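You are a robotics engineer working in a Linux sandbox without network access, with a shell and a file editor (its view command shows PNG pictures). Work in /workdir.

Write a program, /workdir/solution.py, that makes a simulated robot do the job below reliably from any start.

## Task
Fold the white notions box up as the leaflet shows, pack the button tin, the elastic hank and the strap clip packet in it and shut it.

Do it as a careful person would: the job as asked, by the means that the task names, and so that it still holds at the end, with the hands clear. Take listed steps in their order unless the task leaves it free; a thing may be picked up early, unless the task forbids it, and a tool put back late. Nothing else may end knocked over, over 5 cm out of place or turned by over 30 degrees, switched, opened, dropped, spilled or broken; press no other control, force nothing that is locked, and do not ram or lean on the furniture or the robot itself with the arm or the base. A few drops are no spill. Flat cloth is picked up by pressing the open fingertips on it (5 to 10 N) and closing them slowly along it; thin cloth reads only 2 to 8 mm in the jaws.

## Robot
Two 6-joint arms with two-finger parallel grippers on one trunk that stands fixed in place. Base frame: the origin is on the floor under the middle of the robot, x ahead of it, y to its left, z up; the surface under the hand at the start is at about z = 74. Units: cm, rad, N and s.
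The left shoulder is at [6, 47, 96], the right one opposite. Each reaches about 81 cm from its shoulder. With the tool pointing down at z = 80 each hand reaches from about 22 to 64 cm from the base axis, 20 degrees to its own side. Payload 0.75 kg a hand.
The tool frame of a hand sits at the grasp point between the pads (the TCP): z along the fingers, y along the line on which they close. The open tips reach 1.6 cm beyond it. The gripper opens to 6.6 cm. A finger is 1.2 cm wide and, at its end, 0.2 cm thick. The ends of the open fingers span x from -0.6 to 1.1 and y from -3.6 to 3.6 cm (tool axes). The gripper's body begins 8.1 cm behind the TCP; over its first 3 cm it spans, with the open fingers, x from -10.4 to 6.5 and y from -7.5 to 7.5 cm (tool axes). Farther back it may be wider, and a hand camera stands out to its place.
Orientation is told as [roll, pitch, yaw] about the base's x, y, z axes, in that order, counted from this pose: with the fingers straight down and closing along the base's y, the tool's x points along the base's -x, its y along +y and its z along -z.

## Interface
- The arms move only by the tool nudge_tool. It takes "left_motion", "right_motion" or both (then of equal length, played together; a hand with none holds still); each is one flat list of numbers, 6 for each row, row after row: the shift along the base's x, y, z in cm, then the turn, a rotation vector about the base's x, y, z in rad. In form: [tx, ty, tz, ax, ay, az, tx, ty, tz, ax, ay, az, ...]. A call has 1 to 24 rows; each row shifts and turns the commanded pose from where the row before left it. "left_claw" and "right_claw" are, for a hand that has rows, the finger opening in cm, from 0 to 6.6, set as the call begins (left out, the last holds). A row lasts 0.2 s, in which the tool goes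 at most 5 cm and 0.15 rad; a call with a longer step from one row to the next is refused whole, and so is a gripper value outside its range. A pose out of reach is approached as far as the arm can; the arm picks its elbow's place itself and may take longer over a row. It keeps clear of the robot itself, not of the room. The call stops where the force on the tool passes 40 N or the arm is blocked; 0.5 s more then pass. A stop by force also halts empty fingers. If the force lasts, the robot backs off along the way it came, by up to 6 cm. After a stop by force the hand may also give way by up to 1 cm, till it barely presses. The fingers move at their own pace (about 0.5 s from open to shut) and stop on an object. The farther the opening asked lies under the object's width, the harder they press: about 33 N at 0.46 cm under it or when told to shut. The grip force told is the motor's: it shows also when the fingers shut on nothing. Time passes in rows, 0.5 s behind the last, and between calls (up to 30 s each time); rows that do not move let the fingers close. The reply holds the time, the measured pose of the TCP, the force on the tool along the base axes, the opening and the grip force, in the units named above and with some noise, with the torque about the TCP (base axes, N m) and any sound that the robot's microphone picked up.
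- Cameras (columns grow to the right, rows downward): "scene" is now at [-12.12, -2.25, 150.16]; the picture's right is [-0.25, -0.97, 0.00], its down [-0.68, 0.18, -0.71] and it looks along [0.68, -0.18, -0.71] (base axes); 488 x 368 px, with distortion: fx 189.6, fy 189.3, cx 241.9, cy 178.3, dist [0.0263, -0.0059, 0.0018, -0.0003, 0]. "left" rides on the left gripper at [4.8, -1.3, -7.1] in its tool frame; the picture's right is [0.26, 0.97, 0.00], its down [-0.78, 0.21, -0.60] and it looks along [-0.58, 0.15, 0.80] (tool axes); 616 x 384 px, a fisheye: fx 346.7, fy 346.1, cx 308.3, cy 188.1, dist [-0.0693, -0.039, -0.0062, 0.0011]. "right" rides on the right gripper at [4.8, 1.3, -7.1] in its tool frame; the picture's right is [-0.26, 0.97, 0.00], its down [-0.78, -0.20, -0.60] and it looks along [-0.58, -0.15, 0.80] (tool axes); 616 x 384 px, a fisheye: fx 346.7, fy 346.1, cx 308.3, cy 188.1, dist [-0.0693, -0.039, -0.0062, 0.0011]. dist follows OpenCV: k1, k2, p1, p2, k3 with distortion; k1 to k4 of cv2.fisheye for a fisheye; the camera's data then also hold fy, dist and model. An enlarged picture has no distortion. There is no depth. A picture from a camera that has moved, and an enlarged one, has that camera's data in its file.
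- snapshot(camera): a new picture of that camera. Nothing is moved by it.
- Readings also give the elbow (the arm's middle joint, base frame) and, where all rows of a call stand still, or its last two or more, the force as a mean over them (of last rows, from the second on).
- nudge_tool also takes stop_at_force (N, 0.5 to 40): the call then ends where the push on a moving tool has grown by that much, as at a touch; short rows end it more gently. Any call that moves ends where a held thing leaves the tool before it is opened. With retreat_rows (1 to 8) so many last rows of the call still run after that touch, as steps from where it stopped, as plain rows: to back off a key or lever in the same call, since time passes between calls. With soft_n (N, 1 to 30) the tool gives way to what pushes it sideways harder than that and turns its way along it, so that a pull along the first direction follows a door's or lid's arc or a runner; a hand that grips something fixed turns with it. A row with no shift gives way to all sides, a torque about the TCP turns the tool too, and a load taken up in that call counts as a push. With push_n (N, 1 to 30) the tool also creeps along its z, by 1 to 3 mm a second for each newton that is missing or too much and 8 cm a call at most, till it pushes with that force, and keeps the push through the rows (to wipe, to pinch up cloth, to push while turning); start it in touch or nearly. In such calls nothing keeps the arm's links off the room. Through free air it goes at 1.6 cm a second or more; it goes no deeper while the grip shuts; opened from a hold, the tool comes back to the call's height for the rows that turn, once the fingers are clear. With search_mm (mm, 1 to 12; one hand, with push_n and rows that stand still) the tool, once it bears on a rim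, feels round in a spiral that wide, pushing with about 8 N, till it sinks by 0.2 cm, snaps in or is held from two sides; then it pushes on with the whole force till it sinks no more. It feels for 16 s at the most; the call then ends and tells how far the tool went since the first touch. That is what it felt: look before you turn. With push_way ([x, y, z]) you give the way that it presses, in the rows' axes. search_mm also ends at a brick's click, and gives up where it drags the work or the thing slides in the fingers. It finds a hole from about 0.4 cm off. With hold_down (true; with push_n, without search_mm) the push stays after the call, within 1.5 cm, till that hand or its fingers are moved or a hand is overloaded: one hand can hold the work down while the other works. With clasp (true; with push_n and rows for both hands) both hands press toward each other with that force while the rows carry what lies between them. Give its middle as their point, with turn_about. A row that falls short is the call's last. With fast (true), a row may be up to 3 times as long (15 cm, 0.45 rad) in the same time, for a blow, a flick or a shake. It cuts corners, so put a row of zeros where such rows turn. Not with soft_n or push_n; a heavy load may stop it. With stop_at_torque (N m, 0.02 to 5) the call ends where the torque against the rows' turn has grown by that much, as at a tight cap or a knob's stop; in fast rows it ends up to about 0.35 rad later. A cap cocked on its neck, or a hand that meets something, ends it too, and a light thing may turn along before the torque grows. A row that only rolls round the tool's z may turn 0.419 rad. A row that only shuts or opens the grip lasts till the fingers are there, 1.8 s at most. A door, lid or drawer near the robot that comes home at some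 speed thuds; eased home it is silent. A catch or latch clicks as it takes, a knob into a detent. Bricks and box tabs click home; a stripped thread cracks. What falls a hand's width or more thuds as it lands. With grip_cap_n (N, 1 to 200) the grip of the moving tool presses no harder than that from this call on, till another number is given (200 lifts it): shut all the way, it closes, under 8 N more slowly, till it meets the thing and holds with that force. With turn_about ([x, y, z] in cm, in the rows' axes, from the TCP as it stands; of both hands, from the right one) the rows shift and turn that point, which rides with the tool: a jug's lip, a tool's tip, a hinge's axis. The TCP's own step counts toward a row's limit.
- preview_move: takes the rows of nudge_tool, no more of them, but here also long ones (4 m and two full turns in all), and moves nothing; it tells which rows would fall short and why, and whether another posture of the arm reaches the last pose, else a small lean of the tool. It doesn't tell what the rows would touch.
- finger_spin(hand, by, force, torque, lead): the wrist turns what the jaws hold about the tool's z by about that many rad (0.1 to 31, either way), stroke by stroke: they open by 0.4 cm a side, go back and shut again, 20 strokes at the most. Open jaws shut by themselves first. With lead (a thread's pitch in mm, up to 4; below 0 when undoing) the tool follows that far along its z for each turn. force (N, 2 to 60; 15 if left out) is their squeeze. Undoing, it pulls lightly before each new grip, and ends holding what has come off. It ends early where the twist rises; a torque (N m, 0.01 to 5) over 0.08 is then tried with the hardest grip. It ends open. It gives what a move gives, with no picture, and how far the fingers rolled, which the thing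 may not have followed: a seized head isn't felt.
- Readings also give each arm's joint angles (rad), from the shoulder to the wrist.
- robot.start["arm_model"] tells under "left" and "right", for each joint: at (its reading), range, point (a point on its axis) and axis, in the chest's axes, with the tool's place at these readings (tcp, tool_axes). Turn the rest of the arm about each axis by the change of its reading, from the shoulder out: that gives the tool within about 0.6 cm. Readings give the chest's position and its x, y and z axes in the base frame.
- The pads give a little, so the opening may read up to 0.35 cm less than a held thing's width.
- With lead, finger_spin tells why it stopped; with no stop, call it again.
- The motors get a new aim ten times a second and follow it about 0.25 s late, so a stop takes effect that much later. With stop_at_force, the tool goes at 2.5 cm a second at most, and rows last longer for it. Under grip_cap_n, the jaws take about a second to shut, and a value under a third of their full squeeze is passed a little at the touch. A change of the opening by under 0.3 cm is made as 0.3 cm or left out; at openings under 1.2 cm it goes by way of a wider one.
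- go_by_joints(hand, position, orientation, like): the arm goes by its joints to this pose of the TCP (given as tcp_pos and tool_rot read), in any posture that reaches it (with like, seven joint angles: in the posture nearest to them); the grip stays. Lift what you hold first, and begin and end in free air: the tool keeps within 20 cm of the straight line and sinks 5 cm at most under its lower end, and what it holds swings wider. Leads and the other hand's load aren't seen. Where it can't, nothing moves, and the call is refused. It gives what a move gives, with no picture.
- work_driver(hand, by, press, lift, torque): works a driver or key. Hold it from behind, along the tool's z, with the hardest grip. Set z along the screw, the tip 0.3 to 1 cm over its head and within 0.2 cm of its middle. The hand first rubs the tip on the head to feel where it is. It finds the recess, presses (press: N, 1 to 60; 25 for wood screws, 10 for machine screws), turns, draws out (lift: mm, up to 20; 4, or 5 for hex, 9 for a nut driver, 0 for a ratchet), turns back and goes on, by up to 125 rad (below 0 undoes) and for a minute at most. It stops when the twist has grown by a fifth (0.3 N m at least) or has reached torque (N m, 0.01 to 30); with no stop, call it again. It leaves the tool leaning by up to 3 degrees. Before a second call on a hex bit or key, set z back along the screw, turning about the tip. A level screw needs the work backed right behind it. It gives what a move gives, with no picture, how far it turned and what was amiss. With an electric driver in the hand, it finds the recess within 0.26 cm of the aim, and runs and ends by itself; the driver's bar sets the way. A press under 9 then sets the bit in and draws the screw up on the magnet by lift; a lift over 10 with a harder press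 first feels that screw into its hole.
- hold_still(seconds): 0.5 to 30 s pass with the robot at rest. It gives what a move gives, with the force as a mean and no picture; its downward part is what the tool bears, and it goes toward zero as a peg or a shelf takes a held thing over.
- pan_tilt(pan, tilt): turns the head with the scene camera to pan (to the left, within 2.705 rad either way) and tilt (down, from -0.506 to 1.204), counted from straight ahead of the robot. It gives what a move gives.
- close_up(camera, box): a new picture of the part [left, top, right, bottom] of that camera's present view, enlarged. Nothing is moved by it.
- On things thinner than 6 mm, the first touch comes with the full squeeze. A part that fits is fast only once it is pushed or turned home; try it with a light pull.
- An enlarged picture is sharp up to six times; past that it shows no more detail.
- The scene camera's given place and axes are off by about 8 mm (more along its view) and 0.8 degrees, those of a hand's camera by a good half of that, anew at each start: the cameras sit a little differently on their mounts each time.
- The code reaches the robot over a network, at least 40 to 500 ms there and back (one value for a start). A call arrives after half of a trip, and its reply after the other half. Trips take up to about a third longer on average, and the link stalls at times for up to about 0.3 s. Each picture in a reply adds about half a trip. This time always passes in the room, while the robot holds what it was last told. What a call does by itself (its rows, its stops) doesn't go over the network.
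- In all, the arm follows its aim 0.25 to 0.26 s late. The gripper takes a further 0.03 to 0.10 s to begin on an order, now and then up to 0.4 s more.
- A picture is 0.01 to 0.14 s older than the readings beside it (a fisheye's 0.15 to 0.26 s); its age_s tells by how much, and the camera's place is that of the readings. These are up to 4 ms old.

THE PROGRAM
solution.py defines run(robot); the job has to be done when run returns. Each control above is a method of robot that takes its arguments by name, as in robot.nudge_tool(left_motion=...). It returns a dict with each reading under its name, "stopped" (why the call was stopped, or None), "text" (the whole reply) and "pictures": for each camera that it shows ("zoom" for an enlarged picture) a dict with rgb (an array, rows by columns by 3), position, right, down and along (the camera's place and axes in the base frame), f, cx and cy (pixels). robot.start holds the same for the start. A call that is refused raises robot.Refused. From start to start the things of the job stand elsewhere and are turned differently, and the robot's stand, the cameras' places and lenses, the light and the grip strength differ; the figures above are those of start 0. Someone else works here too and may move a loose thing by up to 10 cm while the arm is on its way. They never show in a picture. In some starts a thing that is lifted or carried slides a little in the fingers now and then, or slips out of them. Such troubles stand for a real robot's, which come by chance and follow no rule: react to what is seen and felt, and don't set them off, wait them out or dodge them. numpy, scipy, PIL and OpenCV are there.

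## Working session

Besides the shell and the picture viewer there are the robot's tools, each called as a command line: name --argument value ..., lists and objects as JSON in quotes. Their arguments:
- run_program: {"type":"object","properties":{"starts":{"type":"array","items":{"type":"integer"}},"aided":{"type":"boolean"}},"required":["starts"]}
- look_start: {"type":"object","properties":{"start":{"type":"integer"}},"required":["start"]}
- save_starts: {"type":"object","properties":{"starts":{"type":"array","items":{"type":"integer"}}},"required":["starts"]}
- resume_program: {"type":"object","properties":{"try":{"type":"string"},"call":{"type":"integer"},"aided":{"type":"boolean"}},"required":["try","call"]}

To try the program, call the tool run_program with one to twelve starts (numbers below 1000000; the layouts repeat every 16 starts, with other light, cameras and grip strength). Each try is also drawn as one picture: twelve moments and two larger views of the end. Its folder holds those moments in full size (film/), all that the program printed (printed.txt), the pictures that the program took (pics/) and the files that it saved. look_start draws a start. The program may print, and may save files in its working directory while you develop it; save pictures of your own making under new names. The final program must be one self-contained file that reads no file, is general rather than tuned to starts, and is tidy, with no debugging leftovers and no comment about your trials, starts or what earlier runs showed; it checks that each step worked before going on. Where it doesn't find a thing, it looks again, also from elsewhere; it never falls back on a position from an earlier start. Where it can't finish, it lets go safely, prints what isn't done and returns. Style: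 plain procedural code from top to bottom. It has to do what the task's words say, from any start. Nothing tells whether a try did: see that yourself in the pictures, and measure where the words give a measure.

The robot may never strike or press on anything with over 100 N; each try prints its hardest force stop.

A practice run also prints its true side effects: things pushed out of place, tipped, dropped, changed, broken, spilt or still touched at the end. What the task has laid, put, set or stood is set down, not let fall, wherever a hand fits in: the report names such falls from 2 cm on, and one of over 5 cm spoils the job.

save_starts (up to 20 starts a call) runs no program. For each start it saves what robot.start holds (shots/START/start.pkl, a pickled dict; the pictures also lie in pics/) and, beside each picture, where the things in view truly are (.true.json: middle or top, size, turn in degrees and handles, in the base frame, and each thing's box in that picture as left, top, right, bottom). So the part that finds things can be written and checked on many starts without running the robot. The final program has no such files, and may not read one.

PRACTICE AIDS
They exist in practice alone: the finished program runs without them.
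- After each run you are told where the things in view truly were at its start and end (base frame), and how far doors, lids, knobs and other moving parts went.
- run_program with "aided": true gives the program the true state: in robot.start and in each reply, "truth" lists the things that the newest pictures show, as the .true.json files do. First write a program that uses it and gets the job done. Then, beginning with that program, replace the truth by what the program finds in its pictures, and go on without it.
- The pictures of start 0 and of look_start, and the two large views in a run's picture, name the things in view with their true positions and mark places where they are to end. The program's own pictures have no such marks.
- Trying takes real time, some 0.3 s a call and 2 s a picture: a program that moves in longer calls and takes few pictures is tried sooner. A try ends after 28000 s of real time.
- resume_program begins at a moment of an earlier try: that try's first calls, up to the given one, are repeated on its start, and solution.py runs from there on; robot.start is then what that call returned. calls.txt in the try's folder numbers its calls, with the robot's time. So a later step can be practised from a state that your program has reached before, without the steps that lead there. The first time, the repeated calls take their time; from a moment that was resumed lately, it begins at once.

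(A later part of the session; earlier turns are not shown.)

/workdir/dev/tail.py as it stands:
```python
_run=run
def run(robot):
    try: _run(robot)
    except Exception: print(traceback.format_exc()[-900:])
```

```bash
cd /workdir && wc -l src/*.py dev/dbg.py dev/full.py dev/tail.py && cat src/a_base.py src/b_model.py src/c_arm.py
```

```text
   71 src/a_base.py
  147 src/b_model.py
  272 src/c_arm.py
  360 src/d_vision.py
  124 src/e_start.py
  258 src/f_crease.py
   77 src/g_ears.py
   90 src/h_front.py
  235 src/i_items.py
  152 src/j_lid.py
   50 src/k_run.py
  100 dev/dbg.py
   36 dev/full.py
    4 dev/tail.py
 1976 total
"""Fold the notions box, pack it and shut it.

Lengths are in cm, fold angles in degrees. In the box's own frame x points away from the robot,
y towards the double front wall and z up; the lid lies on the side of negative y.
"""
import re
from types import SimpleNamespace

import cv2
import numpy as np
from scipy.ndimage import map_coordinates
from scipy.optimize import least_squares
from scipy.spatial import ConvexHull
from scipy.spatial.transform import Rotation

HANDS = ('left', 'right')
UP = np.array([0.0, 0.0, 1.0])
S = SimpleNamespace(clicks=0, holder=None, spot=None)


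class Trouble(Exception):
    """A step can't be finished."""


# ---------------------------------------------------------------- geometry

def unit(v):
    return np.asarray(v, float) / np.linalg.norm(v)


def turn(vector):
    return Rotation.from_rotvec(vector).as_matrix()


def turn_vector(matrix):
    return Rotation.from_matrix(matrix).as_rotvec()


def wrap(angle):
    return (angle + np.pi) % (2 * np.pi) - np.pi


def tool_axes(fingers, closing):
    """Tool axes for fingers that point one way and close, as nearly as they can, along another."""
    z = unit(fingers)
    y = unit(np.asarray(closing, float) - z * np.dot(closing, z))
    return np.column_stack([np.cross(y, z), y, z])


def inside(points, outline):
    """Which of the points lie in the polygon."""
    a = np.asarray(outline, float)
    b = np.roll(a, -1, axis=0)
    x, y = points[:, :1], points[:, 1:2]
    crosses = (a[:, 1] > y) != (b[:, 1] > y)
    at = a[:, 0] + (y - a[:, 1]) * (b[:, 0] - a[:, 0]) / (b[:, 1] - a[:, 1] + 1e-12)
    return (crosses & (x < at)).sum(1) % 2 == 1


def mirror(points):
    return [(-x, y) for x, y in points[::-1]]


def both(half):
    return half + mirror(half)


def block(xs, ys, zs):
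    return [(x, y, z) for x in xs for y in ys for z in zs]


# ---------------------------------------------------------------- the box

TABLE = 74.0
HALF = 0.15
SIDE = [(8.15, -8.35), (12.35, -8.35), (12.35, 8.35), (8.15, 8.35)]
FRONT_EAR = [(8.4, 8.32), (12.2, 8.32), (12.2, 11.78), (11.18, 13.8), (8.4, 13.8)]
BACK_EAR = [(8.4, -13.28), (11.2, -13.28), (12.18, -11.3), (12.18, -8.33), (8.4, -8.33)]
WING = [(7.7, -28.5), (11.15, -27.15), (11.15, -17.32), (10.52, -16.05), (9.83, -14.95), (9.07, -14.11),
        (8.35, -13.65), (7.7, -13.5)]
INNER_WALL = [(7.8, 13.63), (7.5, 17.6), (6.16, 17.6), (6.02, 17.9), (2.9, 17.9), (2.72, 17.6)]
SLOT = [(2.65, 8.15), (6.25, 8.15), (6.25, 7.72), (2.65, 7.72)]

# Each panel of the flat blank: the panel it hangs on, a point of its crease, the way it runs from there, its outline.
PANELS = {
    'floor': (None, (0, 0), (0, 0), both([(8.15, -8.68), (8.15, 8.65)])),
    'far side': ('floor', (8.15, 0), (1, 0), SIDE),
    'near side': ('floor', (-8.15, 0), (-1, 0), mirror(SIDE)),
    'far front ear': ('far side', (10.3, 8.32), (0, 1), FRONT_EAR),
    'near front ear': ('near side', (-10.3, 8.32), (0, 1), mirror(FRONT_EAR)),
    'far back ear': ('far side', (10.3, -8.33), (0, -1), BACK_EAR),
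    'near back ear': ('near side', (-10.3, -8.33), (0, -1), mirror(BACK_EAR)),
    'front wall': ('floor', (0, 8.65), (0, 1), both([(8.22, 8.65), (8.22, 12.95)])),
    'wall top': ('front wall', (0, 12.95), (0, 1), both([(7.8, 12.95), (7.8, 13.63)])),
    'inner wall': ('wall top', (0, 13.63), (0, 1), both(INNER_WALL)),
    'back wall': ('floor', (0, -8.68), (0, -1), both([(8.1, -12.98), (8.1, -8.68)])),
    'lid': ('back wall', (0, -12.98), (0, -1), both([(7.7, -29.28), (7.7, -12.98)])),
    'far wing': ('lid', (7.7, -21), (1, 0), WING),
    'near wing': ('lid', (-7.7, -21), (-1, 0), mirror(WING)),
    'flap': ('lid', (0, -29.28), (0, -1), both([(6.05, -32.6), (7.16, -29.28)])),
}
NAMES = list(PANELS)
PIVOT = np.array([[*PANELS[n][1], 0.0] for n in NAMES])
HINGE = np.array([[PANELS[n][2][1], -PANELS[n][2][0], 0.0] for n in NAMES])


def ancestors(name):
    return [] if name is None else [name] + ancestors(PANELS[name][0])


CARRIES = np.array([[hinge in ancestors(panel) for hinge in NAMES] for panel in NAMES])


def cut_edges(step=0.35):
    """Points on both faces of the blank's cut edges: their panels, their places and the outward directions."""
    found = []
    loops = [(k, PANELS[n][3]) for k, n in enumerate(NAMES)] + [(0, SLOT), (0, mirror(SLOT))]
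    for number, (k, outline) in enumerate(loops):
        for a, b in zip(np.array(outline), np.roll(outline, -1, axis=0)):
            length = np.linalg.norm(b - a)
            out = np.array([b[1] - a[1], a[0] - b[0]]) / length
            count = int(length / step + 0.3)
            for p in a + np.outer((np.arange(count) + 0.5) / max(count, 1), b - a):
                joined = any(inside((p + 0.08 * out)[None], PANELS[n][3])[0] for n in NAMES)
                if number >= len(NAMES) or not joined:
                    found += [[k, *p, level, *out, 0] for level in (-HALF, HALF)]
    found = np.array(found)
    return found[:, 0].astype(int), found[:, 1:4], found[:, 4:7]


EDGE_PANEL, EDGE_AT, EDGE_OUT = cut_edges()


def panel_frames(place, folds):
    """The rotations and offsets that carry the flat panels into the base frame (folds in rad)."""
    turns = turn(HINGE * folds[:, None])
    Rs, ts = [turn(UP * place[2])], [np.array([place[0], place[1], TABLE + HALF])]
    for k in range(1, len(NAMES)):
        parent = NAMES.index(PANELS[NAMES[k]][0])
        Rs.append(Rs[parent] @ turns[k])
        ts.append(ts[parent] + Rs[parent] @ (PIVOT[k] - turns[k] @ PIVOT[k]))
    return np.array(Rs), np.array(ts)


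def carried(frames, panels, points):
    return np.einsum('nij,nj->ni', frames[0][panels], points) + frames[1][panels]


def seen_edges(frames, eye):
    """Which edge points show a step from white card to the dark cut or the table, where, and along and across which ways."""
    Rs, ts = frames
    points = carried(frames, EDGE_PANEL, EDGE_AT)
    face = Rs[EDGE_PANEL, :, 2] * np.sign(EDGE_AT[:, 2:])
    out = np.einsum('nij,nj->ni', Rs[EDGE_PANEL], EDGE_OUT)
    sight = (eye - points) / np.linalg.norm(eye - points, axis=1)[:, None]
    own_face, cut = (face * sight).sum(1) > 0.12, (out * sight).sum(1) > 0.3
    hidden, backed = np.zeros((2, len(points)), bool)
    for k, name in enumerate(NAMES):
        a, e = (points - ts[k]) @ Rs[k], (eye - ts[k]) @ Rs[k]
        for level in (-HALF, HALF):
            t = (level - a[:, 2]) / (e[2] - a[:, 2])
            hit = (EDGE_PANEL != k) & inside(a + t[:, None] * (e - a), PANELS[name][3])
            hidden |= hit & (t > 1e-4) & (t < 1)
            backed |= hit & (t < -1e-4) & (level * e[2] > 0)
    seen = ~hidden & np.where(cut, own_face | backed, own_face & ~backed)
    return seen, EDGE_AT * (1 - 0.25 * np.outer(cut, UP)), np.cross(out, face), np.where(cut[:, None], -face, out)


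# ---------------------------------------------------------------- what is believed

# One vector holds the box's place, its folds, both arms' joint offsets and the head camera's error.
PLACE = slice(0, 3)
FOLDS = slice(3, 18)
OFFSET = {'left': slice(18, 24), 'right': slice(24, 30)}
HEAD = slice(30, 36)


def reset_belief():
    S.x = np.zeros(36)
    joints = np.radians([2.5, 0.6, 0.8, 5, 3, 4])
    S.cov = np.diag(np.r_[10, 10, 1, np.full(15, 0.004), joints, joints, 0.8, 0.8, 0.8, 0.015, 0.015, 0.015] ** 2)


def fold(name):
    return np.degrees(S.x[FOLDS][NAMES.index(name)])


def fold_doubt(name):
    return np.degrees(np.sqrt(np.diag(S.cov)[FOLDS][NAMES.index(name)]))


def expect(name, angle, doubt):
    """Forget what was seen of a fold and take it to be at about this angle."""
    k = FOLDS.start + NAMES.index(name)
    S.x[k] = np.radians(angle)
    S.cov[k, :] = S.cov[:, k] = 0
    S.cov[k, k] = np.radians(doubt) ** 2


def loosen(shift, folds=0.0):
    """Allow for the box having slid, and its folds having changed, by about this much."""
    S.cov[PLACE, PLACE] += np.diag([shift, shift, shift / 10]) ** 2
    S.cov[FOLDS, FOLDS] += np.diag((np.abs(S.x[FOLDS]) > 0.1) * np.radians(folds)) ** 2


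def box_axes():
    return turn(UP * S.x[2])


def at_box(point):
    """A point of the box's frame, whose z counts from the table, in the base frame."""
    return box_axes() @ np.asarray(point, float) + [S.x[0], S.x[1], TABLE]


def in_box(point):
    return (np.asarray(point, float) - [S.x[0], S.x[1], TABLE]) @ box_axes()


# ---------------------------------------------------------------- the arms

TIP = np.array([0.3, 0.0, 1.6])
FINGER = [(x, y, z) for z, xs, ys in ((1.6, (-0.2, 0.8), (0.0, 0.2)), (-3.7, (-2.05, 2.15), (0.45, 2.1)),
                                      (-5.4, (-2.75, 3.25), (0.6, 2.8)), (-8.0, (-2.15, 2.65), (0.6, 2.8)))
          for x in xs for y in ys]
HAND_BODY = [block((-2.3, 2.8), (-7.7, 7.7), (-11, -8)), block((-3, 3.5), (-3, 3), (-22, -8)),
             block((-10.5, 0), (-2.8, 2.8), (-15.5, -9.5)), block((2, 6.3), (-2.6, 2.6), (-9.5, -5.8))]
OPEN = 6.6
STIFFNESS = np.array([84.0, 275.0, 290.0, 47.0, 90.0, 10.0])


def load_arm(hand):
    model = S.robot.start['arm_model'][hand]
    used = [k for k, axis in enumerate(model['axis']) if np.any(axis)]
    chest = np.array(S.robot.start['chest position'])
    return SimpleNamespace(
        used=used, at=np.array(model['at'])[used], range=np.array(model['range'])[used],
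        axis=np.array([unit(model['axis'][k]) for k in used]), point=np.array(model['point'])[used] + chest,
        tcp=np.array(model['tcp']) + chest, axes=Rotation.from_matrix(np.array(model['tool_axes']).T).as_matrix(),
        aim=None, lead=None, push=None, bend=None, sent=None, moves=0, slack=np.zeros(6), mount=None)


def chain(hand, q):
    """The TCP, the tool axes, and the joints' axes and points at these joint angles."""
    arm = S.arm[hand]
    R, t, axes, points = np.eye(3), np.zeros(3), [], []
    for axis, point, T in zip(arm.axis, arm.point, turn(arm.axis * (q - arm.at)[:, None])):
        axes.append(R @ axis)
        points.append(R @ point + t)
        t, R = t + R @ (point - T @ point), R @ T
    return R @ arm.tcp + t, R @ arm.axes, np.array(axes), np.array(points)


def solve_joints(hand, pose, q):
    """Joint angles near q for a pose of the TCP, and by how much they miss it."""
    low, high = S.arm[hand].range.T
    for _ in range(50):
        p, R, axes, points = chain(hand, q)
        miss = np.r_[pose[0] - p, 20 * turn_vector(pose[1] @ R.T)]
        if np.abs(miss).max() < 2e-3:
            break
        J = np.vstack([np.cross(axes, p - points).T, 20 * axes.T])
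        step = np.linalg.solve(J.T @ J + 0.1 * np.eye(6), J.T @ miss)
        q = np.clip(q + step / max(1.0, np.abs(step).max() / 0.3), low + 0.02, high - 0.02)
    return q, np.abs(miss).max()


def posture(hand, pose):
    """Joint angles for a pose anywhere in reach, with the wrist not flipped; None if there are none."""
    for roll in (0.0, 2.0, -2.0):
        q, miss = solve_joints(hand, pose, np.array([0.7, 0.5, 1.2, 0.0, 1.2, roll]))
        if miss < 0.02 and abs(q[3]) < 2.0:
            return q
    return None


def ease(hand, poses):
    """The least margin, in rad, that the poses leave to a stretched arm, a straight wrist and the joints' ends."""
    low, high = S.arm[hand].range.T
    q, least = posture(hand, poses[0]), 0.5
    if q is None:
        return -1.0
    for pose in poses:
        q, miss = solve_joints(hand, pose, q)
        least = min(least, q[2] - 0.25, abs(q[4]) - 0.1, (q - low).min(), (high - q).min(), 0.5 - 10 * miss)
    return least


def easiest(hand, choices, poses_for, enough=0.5):
    """The choice whose poses the arm takes most easily; the earlier choices are preferred."""
    return choices[int(np.argmax([min(enough, ease(hand, poses_for(c))) - 0.02 * k for k, c in enumerate(choices)]))]


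def read_pose(hand):
    angles = Rotation.from_euler('xyz', S.reading[hand + '_tool_rot']).as_matrix()
    return np.array(S.reading[hand + '_tcp_pos'], float), angles @ np.diag([-1.0, 1.0, -1.0])


def read_joints(hand):
    """The motors' joint angles, worked out from the pose reading, which is the finer one."""
    return solve_joints(hand, read_pose(hand), np.array(S.reading[hand + '_joint angles'])[S.arm[hand].used])[0]


def offset(hand):
    return S.x[OFFSET[hand]] + S.arm[hand].slack


def pose_now(hand):
    """Where the TCP truly is."""
    return chain(hand, read_joints(hand) + offset(hand))[:2]


def pose_aimed(hand):
    """Where the TCP would be if nothing were in its way."""
    return chain(hand, S.arm[hand].aim + offset(hand))[:2]


def tip_now(hand, point=TIP):
    p, R = pose_now(hand)
    return p + R @ point


def opening(hand):
    return S.reading[hand + '_grip_width']


def note(reply):
    if 'left_tcp_pos' in reply:
        S.reading = reply
    S.clicks += sum(line.count('click') for line in reply['text'].splitlines() if line.startswith('heard'))
    return reply


def give(hand, q):
    """How far the joints sag under the arm's weight, and how far friction lets them lag."""
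    p, R, axes, points = chain(hand, q)
    elbow, grip = (np.cross(axes, centre - points)[:, 2] / 100 for centre in (points[2], p - 10 * R[:, 2]))
    sag = -np.array([0, 1.98, 0.99, 5.88, 3.07, 0]) * grip - [0, 1.32 * elbow[1], 0, 0, 0, 0]
    return np.radians(sag), np.radians([0.04, 0.13 + 1.4 * abs(grip[1]), 0.42, 0.2, 0.18, 0.22])


def bend_for(hand, q, force):
    """How far the joints have to be told beyond their angles for the fingertips to push with this force."""
    p, R, axes, points = chain(hand, q)
    return np.cross(axes, (p + R @ TIP - points) / 100) @ force / STIFFNESS


def command_for(hand, q):
    """The pose to ask for, so that the motors come to rest at these angles."""
    arm = S.arm[hand]
    return chain(hand, q + arm.bend + arm.lead - give(hand, q)[0])[:2]


def start_from_here(hand):
    """Take the arm's aim to be where it stands."""
    arm = S.arm[hand]
    arm.aim, arm.moves = read_joints(hand), 0
    arm.lead, arm.push, arm.bend = np.zeros(6), np.zeros(3), np.zeros(6)
    arm.sent = command_for(hand, arm.aim)


def in_free_air(hand):
    """After a move on which the hand touched nothing, learn what the arm was truly told."""
    arm = S.arm[hand]
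    q = read_joints(hand)
    gain = 1.0 if arm.moves == 0 else 0.5
    p, R = command_for(hand, q)
    arm.sent = arm.sent[0] + gain * (p - arm.sent[0]), turn(gain * turn_vector(R @ arm.sent[1].T)) @ arm.sent[1]
    arm.aim, arm.moves = q, arm.moves + 1


def row_to(hand, q, force):
    """The row that takes a hand on to true joint angles, leading each joint by its sag, friction and load."""
    arm, aim = S.arm[hand], q - offset(hand)
    lag, bend = give(hand, aim)[1], bend_for(hand, aim, force)
    arm.lead = np.clip(arm.lead + 8 * (aim + bend - arm.aim - arm.bend), -lag, lag)
    arm.aim, arm.bend, arm.push = aim, bend, force
    p, R = command_for(hand, aim)
    step, swing = p - arm.sent[0], turn_vector(R @ arm.sent[1].T)
    over = max(1.0, np.linalg.norm(step) / 4.9, np.linalg.norm(swing) / 0.148)
    arm.sent = arm.sent[0] + step / over, turn(swing / over) @ arm.sent[1]
    return [float(v) / over for v in (*step, *swing)]


def drive(paths, claws=None, pushes=None, loaded=False, **options):
    """Play paths of true joint angles, one set to a row. Returns why the motion was stopped, or None.

    A hand's push is given row by row, or as one force that is reached within three rows.
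    Card that slides out between the fingers stops a call too; unless the hand is loaded, the motion then goes on.
    """
    count, steps = max(len(path) for path in paths.values()), {}
    for hand in HANDS:
        now, path = S.arm[hand].push, paths.get(hand, [S.arm[hand].aim + offset(hand)])
        forces = (pushes or {}).get(hand, now)
        if np.ndim(forces) < 2:
            forces = now + np.outer(np.arange(1, min(3, count) + 1) / min(3, count), forces - now)
        steps[hand] = [(path[min(k, len(path) - 1)], forces[min(k, len(forces) - 1)]) for k in range(count + 3)]
    first, end, hands = 0, count, list(paths)
    while first < end:
        call = {hand + '_claw': float(width) for hand, width in (claws or {}).items()}
        for hand in hands:
            call[hand + '_motion'] = [v for step in steps[hand][first:min(first + 24, end)] for v in row_to(hand, *step)]
        stopped = note(S.robot.nudge_tool(**call, **options))['stopped']
        if not stopped:
            first += 24
            continue
        for hand in HANDS:
            start_from_here(hand)
        row = re.search(r'row (\d+).*left the tool', stopped)
        if loaded or not row:
            return stopped
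        first, end, hands = first + max(1, int(row[1])), count + 3, HANDS
    return None


def line_path(hand, poses, pace):
    """Joint angles along straight lines through the poses, at this many cm to a row."""
    q = S.arm[hand].aim + offset(hand)
    p, R = chain(hand, q)[:2]
    path = []
    for p_next, R_next in poses:
        swing = turn_vector(R_next @ R.T)
        count = max(1, int(np.ceil(max(np.linalg.norm(p_next - p) / pace, np.linalg.norm(swing) / min(0.11, 0.1 * pace)))))
        for t in np.arange(1, count + 1) / count:
            q, miss = solve_joints(hand, (p + t * (p_next - p), turn(t * swing) @ R), q)
            if miss > 0.5:
                raise Trouble(f'the {hand} hand does not reach {np.round(p_next, 1)}')
            path.append(q)
        p, R = p_next, R_next
    return path


def glide(hand, poses, pace=1.0, claw=None, push=None, **options):
    claws, pushes = (None if value is None else {hand: value} for value in (claw, push))
    return drive({hand: line_path(hand, poses, pace)}, claws, pushes, **options)


def follow(hand, steps, claw=None, **options):
    """Play poses, one to a row, each with the force that the fingertips are to push with there."""
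    q, path = S.arm[hand].aim + offset(hand), []
    for pose, _ in steps:
        q, miss = solve_joints(hand, pose, q)
        if miss > 0.5:
            raise Trouble(f'the {hand} hand does not reach {np.round(pose[0], 1)}')
        path.append(q)
    forces = np.array([force for _, force in steps])
    return drive({hand: path}, None if claw is None else {hand: claw}, {hand: forces}, **options)


def shift(hand, by, pace=1.0, **options):
    p, R = pose_aimed(hand)
    return glide(hand, [(p + by, R)], pace, **options)


def settle(hand, pose, within=0.17, tries=3):
    """Correct the hand, which touches nothing, until it stands at the pose."""
    for _ in range(tries):
        p, R = pose_now(hand)
        if np.linalg.norm(pose[0] - p) < within and np.linalg.norm(turn_vector(pose[1] @ R.T)) < 0.02:
            return
        glide(hand, [pose], 1.5)
        in_free_air(hand)


def joint_path(hand, pose):
    """Joint angles from here to a pose, with all joints turning evenly."""
    goal = posture(hand, pose)
    if goal is None:
        raise Trouble(f'the {hand} hand does not reach {np.round(pose[0], 1)}')
    start = S.arm[hand].aim + offset(hand)
    fine = [chain(hand, start + t * (goal - start))[:2] for t in np.linspace(0, 1, 11)]
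    rate = max(max(np.linalg.norm(b[0] - a[0]) / 3.5, np.linalg.norm(turn_vector(b[1] @ a[1].T)) / 0.115)
               for a, b in zip(fine, fine[1:]))
    count = max(1, int(np.ceil(10 * rate)))
    return [start + (goal - start) * k / count for k in range(1, count + 1)]


def travel(poses, claws=None):
    """Swing one or both hands through free air."""
    stopped = drive({hand: joint_path(hand, pose) for hand, pose in poses.items()}, claws)
    for hand in poses:
        in_free_air(hand)
    return stopped


def box_pose(point, fingers, closing, on_hand=TIP):
    """The pose that puts a point of the hand at a point of the box, with directions in the box's frame."""
    R = box_axes() @ tool_axes(fingers, closing)
    return at_box(point) - R @ on_hand, R
```

```bash
cd /workdir && cat src/d_vision.py src/e_start.py
```

```text
# ---------------------------------------------------------------- cameras

MOUNT_AT = np.array([4.82, 1.28, -7.09])
MOUNT_AXES = np.array([[-0.2560, 0.9667, 0.0], [-0.7758, -0.2054, -0.5966], [-0.5767, -0.1528, 0.8026]]).T


def project(cam, points):
    """Pixels of points of the base frame."""
    d = np.atleast_2d(points) - cam['position']
    x, y, z = d @ cam['right'], d @ cam['down'], d @ cam['along']
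    k = cam.get('dist')
    if cam.get('model') == 'fisheye':
        r = np.hypot(x, y) + 1e-12
        t = np.minimum(np.arctan2(r, z), 1.25)
        scale = t * (1 + k[0] * t ** 2 + k[1] * t ** 4 + k[2] * t ** 6 + k[3] * t ** 8) / r
        u, v = x * scale, y * scale
    else:
        u, v = x / z, y / z
        if cam.get('model') == 'radial':
            r2 = u * u + v * v
            scale = 1 + k[0] * r2 + k[1] * r2 ** 2 + k[4] * r2 ** 3
            u, v = (u * scale + 2 * k[2] * u * v + k[3] * (r2 + 2 * u * u),
                    v * scale + k[2] * (r2 + 2 * v * v) + 2 * k[3] * u * v)
    return np.column_stack([cam['cx'] + cam['f'] * u, cam['cy'] + cam.get('fy', cam['f']) * v])


def placed(picture, position, axes):
    return dict(picture, position=position, right=axes[:, 0], down=axes[:, 1], along=axes[:, 2])


def in_view(cam, points, border=4):
    rows, cols = cam['rgb'].shape[:2]
    u, v = project(cam, points).T
    d = points - cam['position']
    ahead = d @ cam['along'] > 0.52 * np.linalg.norm(d, axis=1)
    return ahead & (u > border) & (u < cols - 1 - border) & (v > border) & (v < rows - 1 - border)


def hidden_by(solid, eye, points, margin):
    """Which of the sight lines to the points pass through the convex solid."""
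    planes = ConvexHull(solid).equations
    start = planes[:, :3] @ eye + planes[:, 3] - margin
    rate = (points - eye) @ planes[:, :3].T
    t = -start / np.where(np.abs(rate) < 1e-9, 1e-9, rate)
    return np.where(rate < 0, t, 0).max(1).clip(0) < np.where(rate >= 0, t, 1).min(1).clip(None, 1)


def finger_solids(width):
    return [np.array([(x, side * (y + width / 2), z) for x, y, z in FINGER]) for side in (-1, 1)]


def robot_solids(hand):
    """Convex pieces of an arm and its hand, as they stand now."""
    p, R, _, points = chain(hand, read_joints(hand) + offset(hand))
    solids = [np.array(s) @ R.T + p for s in finger_solids(opening(hand)) + HAND_BODY]
    cube = np.array(block((-4, 4), (-4, 4), (-4, 4)))
    return solids + [np.vstack([points[a] + cube, points[b] + cube]) for a, b in ((1, 2), (2, 4))]


def log_colours(picture, blur=0.7):
    return np.log(cv2.GaussianBlur(picture['rgb'].astype(np.float32), (0, 0), blur) + 8)


def shade(picture):
    """Log brightness in blue, less for what is warmer in colour than the white card, like its brown cut or wood."""
    red, _, blue = np.moveaxis(log_colours(picture), 2, 0)
    white = np.percentile((red - blue)[blue >= np.percentile(blue, 93)], 25)
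    return blue - 1.5 * np.maximum(0, red - blue - white - 0.04)


def find_edges(image, at, normal, reach):
    """Along each normal, the best step from light to dark: its offset, its height and its light side."""
    offsets = np.arange(-reach - 2, reach + 2.1, 0.5)
    q = at[:, None] + offsets[None, :, None] * normal[:, None]
    line = map_coordinates(image, [q[..., 1], q[..., 0]], order=1, mode='nearest')
    drop, offsets = line[:, :-4] - line[:, 4:], offsets[2:-2]
    peak = (drop[:, 1:-1] >= drop[:, :-2]) & (drop[:, 1:-1] >= drop[:, 2:])
    k = (peak * np.minimum(drop[:, 1:-1], 0.35) * np.exp(-0.5 * (offsets[1:-1] / reach) ** 2)).argmax(1) + 1
    i = np.arange(len(k))
    a, b, c = drop[i, k - 1], drop[i, k], drop[i, k + 1]
    between = 0.5 * np.clip(0.5 * (a - c) / (a - 2 * b + c - 1e-9), -1, 1)
    return offsets[k] + between, b * peak[i, k - 1], line[i, k - 1]


def edge_normals(cam, points, along, out):
    """Pixels of edge points and the normals there that point to the outer side."""
    at = project(cam, points)
    tangent = project(cam, points + 0.01 * along) - at
    normal = np.column_stack([tangent[:, 1], -tangent[:, 0]]) / (np.linalg.norm(tangent, axis=1)[:, None] + 1e-12)
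    return at, normal * np.sign(((project(cam, points + 0.01 * out) - at) * normal).sum(1))[:, None]


def finger_edges(width):
    """Points on the outline of the open fingertips in the tool frame, and the ways along and into them."""
    points, along, inward = [], [], []
    for side in (-1, 1):
        for start, way, length, into in (((0.785, width / 2 + 0.2, 1.6), (0.229, 0.349, -1), 2.6, (-1, 0, 0)),
                                         ((-0.183, width / 2, 1.6), (-0.344, 0.09, -1), 2.6, (0, 1, 0)),
                                         ((-0.183, width / 2, 1.6), (1, 0, 0), 0.97, (0, 1, 0))):
            flip = np.array([1, side, 1])
            for t in np.arange(0.15, length - 0.1, 0.12):
                points.append(flip * (np.array(start) + t * np.array(way)))
                along.append(flip * way)
                inward.append(flip * into)
    return np.array(points), np.array(along), np.array(inward)


def find_mount(hand, picture):
    """Where the hand's camera sits, from the outline of the open fingers; None if that isn't clear."""
    flip = np.diag([1.0, 1.0 if hand == 'right' else -1.0, 1.0])
    axes = flip @ MOUNT_AXES @ np.diag([flip[1, 1], 1.0, 1.0])
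    points, along, inward = finger_edges(opening(hand))
    image = log_colours(picture).mean(2)
    prior = np.diag(1 / np.array([0.3, 0.3, 0.7, 0.005, 0.005, 0.007]) ** 2)

    def camera(e):
        return placed(picture, flip @ MOUNT_AT + axes @ e[:3], axes @ turn(e[3:]))

    best = (0.6, None)
    for depth in (0.0, 1.0, -1.0):
        e = np.array([0, 0, depth, 0, 0, 0])
        for reach in (30, 18, 10, 5, 3, 2):
            at, normal = edge_normals(camera(e), points, along, inward)
            found, height, _ = find_edges(image, at, normal, reach)
            target, scale = at + found[:, None] * normal, max(0.5, reach / 4)
            for _ in range(3):
                miss, *nudged = [((project(camera(e + d), points) - target) * normal).sum(1)
                                 for d in [np.zeros(6), *(1e-5 * np.eye(6))]]
                J = (np.array(nudged) - miss).T / 1e-5
                weight = (height > 0.12) / (scale ** 2 + miss ** 2)
                e = e - np.linalg.solve(J.T @ (weight[:, None] * J) + prior, J.T @ (weight * miss) + prior @ e)
        share = np.mean((height > 0.12) & (np.abs(miss) < 1))
        if share > best[0]:
            best = (share, (camera(e)['position'], axes @ turn(e[3:])))
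    return best[1]


def take(camera):
    """A picture, with what is needed to work out where it was taken from."""
    picture = dict(note(S.robot.snapshot(camera=camera))['pictures'][camera], source=camera)
    picture['solids'] = [s for hand in HANDS if hand != camera for s in robot_solids(hand)]
    if camera == 'scene':
        S.overview = picture
    else:
        picture.update(joints=read_joints(camera), width=opening(camera))
    return picture


def take_close(centre, half_width):
    """An enlarged picture from the head camera, round a point of the base frame."""
    cam = camera_of(S.overview, S.x)[0]
    u, v = project(cam, centre)[0]
    w = half_width * cam['f'] / ((centre - cam['position']) @ cam['along'])
    rows, cols = cam['rgb'].shape[:2]
    u, v = np.clip(u, w, cols - w), np.clip(v, 0.75 * w, rows - 0.75 * w)
    box = [int(u - w), int(v - 0.75 * w), int(u + w), int(v + 0.75 * w)]
    picture = dict(note(S.robot.close_up(camera='scene', box=box))['pictures']['zoom'], source='scene')
    picture['solids'] = [s for hand in HANDS for s in robot_solids(hand)]
    return picture


def camera_of(picture, x, slack=0.0):
    """The camera of a picture as it truly stood, the own fingers before it, and the axes of its errors."""
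    hand = picture['source']
    if hand == 'scene':
        position = picture['position'] + x[HEAD][:3]
        axes = turn(x[HEAD][3:]) @ np.column_stack([picture['right'], picture['down'], picture['along']])
        return placed(picture, position, axes), [], (np.eye(3), np.tile(position, (3, 1)))
    p, R, axes, points = chain(hand, picture['joints'] + x[OFFSET[hand]] + slack)
    at, mount = S.arm[hand].mount
    return placed(picture, p + R @ at, R @ mount), [s @ R.T + p for s in finger_solids(picture['width'])], (axes, points)


# ---------------------------------------------------------------- seeing the box

SLACK = np.radians([0.12, 0.15, 0.25, 0.25, 0.3, 0.3])


def box_edges(picture, x, slack, margin):
    """The visible edge points: their numbers, places on their panels, pixels and normals towards the dark side."""
    cam, fingers, _ = camera_of(picture, x, slack)
    frames = panel_frames(x[PLACE], x[FOLDS])
    seen, local, along, dark = seen_edges(frames, cam['position'])
    points = carried(frames, EDGE_PANEL, local)
    seen &= in_view(cam, points)
    for solid in fingers:
        seen &= ~hidden_by(solid, cam['position'], points, margin)
    for solid in picture['solids']:
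        seen &= ~hidden_by(solid, cam['position'], points, margin + 0.2)
    return (np.flatnonzero(seen), local[seen], *edge_normals(cam, points[seen], along[seen], dark[seen]))


def edge_rates(picture, x, slack, which, local, normal):
    """Pixels of edge points, how they move along their normals with each unknown, and pixels per cm."""
    cam, _, (axes, pivots) = camera_of(picture, x, slack)
    frames = panel_frames(x[PLACE], x[FOLDS])
    panels = EDGE_PANEL[which]
    points = carried(frames, panels, local)
    at = project(cam, points)
    slope = np.column_stack([((project(cam, points + 1e-3 * e) - at) * normal).sum(1) * 1e3 for e in np.eye(3)])

    def about(axes, pivots):
        return np.einsum('nki,ni->nk', np.cross(axes[None], points[:, None] - pivots[None]), slope)

    J = np.zeros((len(points), len(x) + 6))
    J[:, :2] = slope[:, :2]
    J[:, 2:3] = about(UP[None], frames[1][:1])
    hinges = np.einsum('kij,kj->ki', frames[0], HINGE)
    J[:, FOLDS] = about(hinges, carried(frames, np.arange(len(NAMES)), PIVOT)) * CARRIES[panels]
    if picture['source'] == 'scene':
        J[:, HEAD] = -np.hstack([slope, about(axes, pivots)])
    else:
        J[:, OFFSET[picture['source']]] = J[:, -6:] = -about(axes, pivots)
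    return at, J, np.linalg.norm(slope, axis=1)


def fit_box(picture, start, reach):
    """Fit the belief to a picture from a first guess, searching this many pixels for each edge."""
    size = len(S.x)
    mean = np.r_[S.x, np.zeros(6)]
    prior = np.zeros((size + 6, size + 6))
    prior[:size, :size] = np.linalg.inv(S.cov)
    prior[size:, size:] = np.diag(SLACK ** -2)
    z = np.r_[start, np.zeros(6)]
    image = shade(picture)
    lit = np.percentile(image, 97) - 1.2
    fit = SimpleNamespace(share=0.0, count=0, score=-np.inf, picture=picture)
    for reach in [r for r in (40, 30, 20, 12, 8, 5, 3, 2, 2) if r <= reach]:
        which, local, at, normal = box_edges(picture, z[:size], z[size:], 0.1 + 0.01 * reach)
        if len(which) < 25:
            return fit
        found, height, light = find_edges(image, at, normal, reach)
        target, clear = at + found[:, None] * normal, (height > 0.12) & (light > lit)
        for _ in range(3):
            at, J, zoom = edge_rates(picture, z[:size], z[size:], which, local, normal)
            miss = ((at - target) * normal).sum(1)
            spread = np.hypot(max(0.4, reach / 4), 0.025 * zoom)
            weight = clear / (spread ** 2 + miss ** 2) / 6
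            information = J.T @ (weight[:, None] * J) + prior
            z = z - np.linalg.solve(information, J.T @ (weight * miss) + prior @ (z - mean))
    fit.x, fit.slack, fit.cov = z[:size], z[size:], np.linalg.inv(information)[:size, :size]
    fit.which, fit.at, fit.good = which, at, clear & (np.abs(miss) < 2.4 * spread)
    fit.share, fit.count = fit.good.mean(), fit.good.sum()
    fit.surprise = np.sqrt((z - mean) @ prior @ (z - mean))
    fit.score = fit.count - (~fit.good).sum() - fit.surprise ** 2
    return fit


def shows(fit, name):
    """Whether a fit rests on enough edge points of a panel and of those that hang on it."""
    good = fit.good[CARRIES[EDGE_PANEL[fit.which], NAMES.index(name)]]
    return good.sum() >= 6 and good.mean() > 0.6


def best_fit(picture, guesses=({},), tries=14):
    """The best of several fits. They start from guesses of some folds' angles and from places strewn widely."""
    for name, angle in guesses[0].items():
        expect(name, angle, 40)
    narrow = np.ones(len(S.x))
    narrow[[FOLDS.start + NAMES.index(name) for name in guesses[0]]] = 0.15
    strew = narrow[:, None] * np.linalg.cholesky(S.cov) @ np.random.default_rng(0).standard_normal((len(S.x), tries))
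    best = None
    for n in range(tries):
        start = S.x + strew[:, n] * (n >= len(guesses))
        for name, angle in guesses[n % len(guesses)].items():
            start[FOLDS.start + NAMES.index(name)] += np.radians(angle - fold(name))
        fit = fit_box(picture, start, 30)
        if best is None or fit.score > best.score:
            best = fit
        if n + 1 >= len(guesses) and best.share > 0.88 and best.surprise < 4 and all(shows(best, k) for k in guesses[0]):
            break
    return best


def accept(fit):
    S.x, S.cov = fit.x, fit.cov
    if fit.picture['source'] != 'scene':
        S.arm[fit.picture['source']].slack = fit.slack


GRID = 0.5
GRID_CORNER = np.array([5.0, -65.0])
GRID_SHAPE = (150, 260)


def from_above(cam, image, level):
    """An image resampled on a grid at this height: rows run along x, columns along y."""
    cells = np.indices(GRID_SHAPE).reshape(2, -1).T * GRID + GRID_CORNER
    pixels = project(cam, np.column_stack([cells, np.full(len(cells), level)])).astype(np.float32)
    return cv2.remap(image, pixels.reshape(*GRID_SHAPE, 2), None, cv2.INTER_LINEAR)


def cover(shapes, eye, level):
    """The cells of the grid that these outlines cover for the eye."""
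    mask = np.zeros(GRID_SHAPE, np.uint8)
    for points in shapes:
        flat = eye[:2] + (points - eye)[:, :2] * ((level - eye[2]) / (points[:, 2:] - eye[2]))
        cells = ((flat - GRID_CORNER) / GRID)[:, ::-1]
        cv2.fillConvexPoly(mask, cv2.convexHull((cells * 16).astype(np.int32)), 1, shift=4)
    return mask


def box_outlines(place):
    Rs, ts = panel_frames(place, S.x[FOLDS])
    return [np.array(PANELS[name][3]) @ Rs[k][:, :2].T + ts[k] for k, name in enumerate(NAMES)]


def search_box(picture, swing, within):
    """The place at which the box's outline matches a picture of the head camera best."""
    cam, level = camera_of(picture, S.x)[0], TABLE + 2 * HALF
    image = from_above(cam, shade(picture), level)
    dark, light = np.percentile(image[50:100, 70:190], [25, 85])
    image = np.clip((image - (dark + light) / 2) / (light - dark), -0.35, 0.35)
    image[cover(picture['solids'], cam['position'], level) > 0] = 0
    spectrum = np.fft.rfft2(image)
    shifts = np.stack(np.meshgrid(*[np.fft.fftfreq(n, 1 / n) * GRID for n in GRID_SHAPE], indexing='ij'), -1)
    best = (-np.inf, None)
    for yaw in S.x[2] + np.radians(np.arange(-swing, swing + 1, 2.0)):
        mask = cover(box_outlines(np.r_[S.x[:2], yaw]), cam['position'], level).astype(np.float32)
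        rim = mask - cv2.GaussianBlur(mask, (0, 0), 3)
        score = np.fft.irfft2(spectrum * np.conj(np.fft.rfft2(rim)), GRID_SHAPE)
        score[np.linalg.norm(shifts, axis=2) > within] = -np.inf
        if score.max() > best[0]:
            best = (score.max(), np.r_[S.x[:2] + shifts.reshape(-1, 2)[score.argmax()], yaw])
    return best[1]


def find_box(guesses=({},), swing=30, within=14):
    """Find the box with the head camera, wherever near its last place it now lies."""
    S.x[PLACE] = search_box(take('scene'), swing, within)
    loosen(2.0)
    fit = best_fit(take_close(at_box([0, -7, 0]), 32), guesses)
    if fit.share < 0.6 or fit.count < 60:
        return False
    accept(fit)
    return True


def look(camera, guesses=({},)):
    """Bring the belief up to date from a new picture. Returns the fit, or None if the box isn't seen."""
    picture = take(camera) if camera in HANDS else take_close(*camera)
    fit = best_fit(picture, guesses)
    if fit.share < 0.78:
        before = S.x.copy(), S.cov.copy()
        again = best_fit(picture, guesses) if find_box(guesses) else fit
        if again.score > fit.score:
            fit = again
        else:
            S.x, S.cov = before
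    if fit.share < 0.6 or fit.count < 40:
        return None
    accept(fit)
    return fit


def see_box():
    """Bring the box's place up to date with the head camera."""
    loosen(0.5, 1.0)
    if not look((at_box([0, -7, 0]), 32)):
        raise Trouble('the box is not to be seen')
# ---------------------------------------------------------------- getting about

SIGN = {'left': 1, 'right': -1}
SHOULDER = {hand: np.array([6.0, 47.0 * SIGN[hand], 96.0]) for hand in HANDS}
WORK_PLACE = np.array([38.0, 3.5, 0.0])
FREE_SPOT = (4.5, 1.5)


def leaning(hand, point, lean):
    """Tool axes that lean by this many degrees towards the hand's shoulder, with the wrist not rolled."""
    away = unit((point - SHOULDER[hand]) * [1, 1, 0])
    return tool_axes(away * np.sin(np.radians(lean)) - UP * np.cos(np.radians(lean)), np.cross(UP, away))


def tip_pose(point, R):
    return point - R @ TIP, R


def raised(pose, by):
    return pose[0] + by * UP, pose[1]


def rise(hand, height):
    """Go straight up until the fingertips are this high over the table."""
    pose = pose_aimed(hand)
    missing = TABLE + height - (pose[0] + pose[1] @ TIP)[2]
    if missing > 0.3:
        glide(hand, [raised(pose, missing)], 2.0, push=0)
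        in_free_air(hand)


def go(hand, pose, claw=None, height=9.0):
    """Swing the hand to a pose in free air by way of this height, over whatever stands between."""
    rise(hand, height)
    missing = max(0.0, TABLE + height - (pose[0] + pose[1] @ TIP)[2])
    stopped = travel({hand: raised(pose, missing)}, None if claw is None else {hand: claw})
    if missing and not stopped:
        stopped = glide(hand, [pose], 2.0)
        in_free_air(hand)
    if stopped:
        raise Trouble(f'the {hand} hand was stopped on its way')


def park(*hands):
    for hand in hands:
        rise(hand, 9.0)
    travel({hand: (np.array([28.0, 36.0 * SIGN[hand], 100.0]), tool_axes(-UP, [0, 1, 0])) for hand in hands})


# ---------------------------------------------------------------- getting ready

def get_ready():
    """Find the blank, and learn from looks at it where each hand truly is."""
    travel({hand: (np.array([28.0, 36.0 * SIGN[hand], 100.0]), tool_axes(-UP, [0, 1, 0])) for hand in HANDS},
           dict.fromkeys(HANDS, OPEN))
    for pan in (0.0, 0.25, -0.25):
        note(S.robot.pan_tilt(pan=pan, tilt=0.9))
        S.x[PLACE] = 42.0, 3.0, 0.0
        if find_box(swing=70, within=25):
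            break
    else:
        raise Trouble('the flat box is not to be seen')
    for hand in HANDS:
        s, seen = SIGN[hand], 0
        for point, fingers, closing in (([36, 8 * s, 94], [0.15, -0.25 * s, -1], [s, 0.6, 0]),
                                        ([36, 4 * s, 84], [0.2, -0.35 * s, -1], [s, 0.6, 0]),
                                        ([33, 6 * s, 82], [0.05, -0.1 * s, -1], [0, 1, 0]),
                                        ([40, 4 * s, 82], [0.3, -0.5 * s, -1], [s, -0.4, 0])):
            travel({hand: tip_pose(np.array(point, float), tool_axes(fingers, closing))})
            if S.arm[hand].mount is None:
                S.arm[hand].mount = find_mount(hand, take(hand))
            seen += bool(S.arm[hand].mount and look(hand))
        if seen < 2:
            raise Trouble(f'the {hand} hand does not see the box')
        park(hand)
    for item in THINGS:
        find_thing(item)


def lies_at(place, within):
    return np.linalg.norm(S.x[:2] - place[:2]) < within and abs(S.x[2] - place[2]) < 0.06 * within


def slide_box(goal=WORK_PLACE):
    """Press a fingertip on each end of the box and slide it to where both hands reach all of it.

    A finger that has only a short way to go presses lightly, so that the card turns under it.
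    """
    spots = {'left': FREE_SPOT if fold('front wall') > 5 else (0.0, 11.0), 'right': (0.0, -22.0)}

    def spot(hand, place):
        return turn(UP * place[2]) @ [*spots[hand], 0.0] + [*place[:2], TABLE + 2 * HALF]

    def paths(points, pace):
        return {hand: line_path(hand, [tip_pose(p, axes[hand]) for p in points(hand)], pace) for hand in HANDS}

    for attempt in range(7):
        if lies_at(goal, 1.0 if attempt < 4 else 2.0):
            return park(*HANDS)
        clear_the_way(goal)
        start = S.x[PLACE].copy()
        axes = {hand: easiest(hand, [leaning(hand, spot(hand, start), lean) for lean in (0, 8, 16, 24, 32)],
                              lambda R: [tip_pose(spot(hand, place), R) for place in (start, goal)]) for hand in HANDS}
        travel({hand: tip_pose(spot(hand, start) + 6.5 * UP, axes[hand]) for hand in HANDS}, dict.fromkeys(HANDS, 0.0))
        loosen(0.2)
        if not look((at_box([0, -7, 0]), 32)) or not lies_at(start, 1.5):
            continue
        start = S.x[PLACE].copy()
        ways = {hand: spot(hand, goal) - spot(hand, start) for hand in HANDS}
        longest = max(np.linalg.norm(way) for way in ways.values())
        pushes = {hand: (5.5 * way - max(3 * longest, 10 * np.linalg.norm(way)) * UP) / longest for hand, way in ways.items()}
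        drive(paths(lambda hand: [spot(hand, start)], 1.2))
        drive(paths(lambda hand: [spot(hand, start)] * 3, 1.0), pushes={hand: pushes[hand] * UP for hand in HANDS})
        drive(paths(lambda hand: [spot(hand, p) for p in np.linspace(start, goal, int(longest / 0.7) + 3)], 3.0), pushes=pushes)
        for h in HANDS: show(h, 'slid')
        drive(paths(lambda hand: [spot(hand, goal)] * 2 + [spot(hand, goal) + 6.5 * UP], 1.5), pushes=dict.fromkeys(HANDS, 0))
        for hand in HANDS:
            in_free_air(hand)
        S.x[PLACE] = goal
        loosen(2.0)
        look((at_box([0, -7, 0]), 32))
    raise Trouble('the box does not slide into reach')
```

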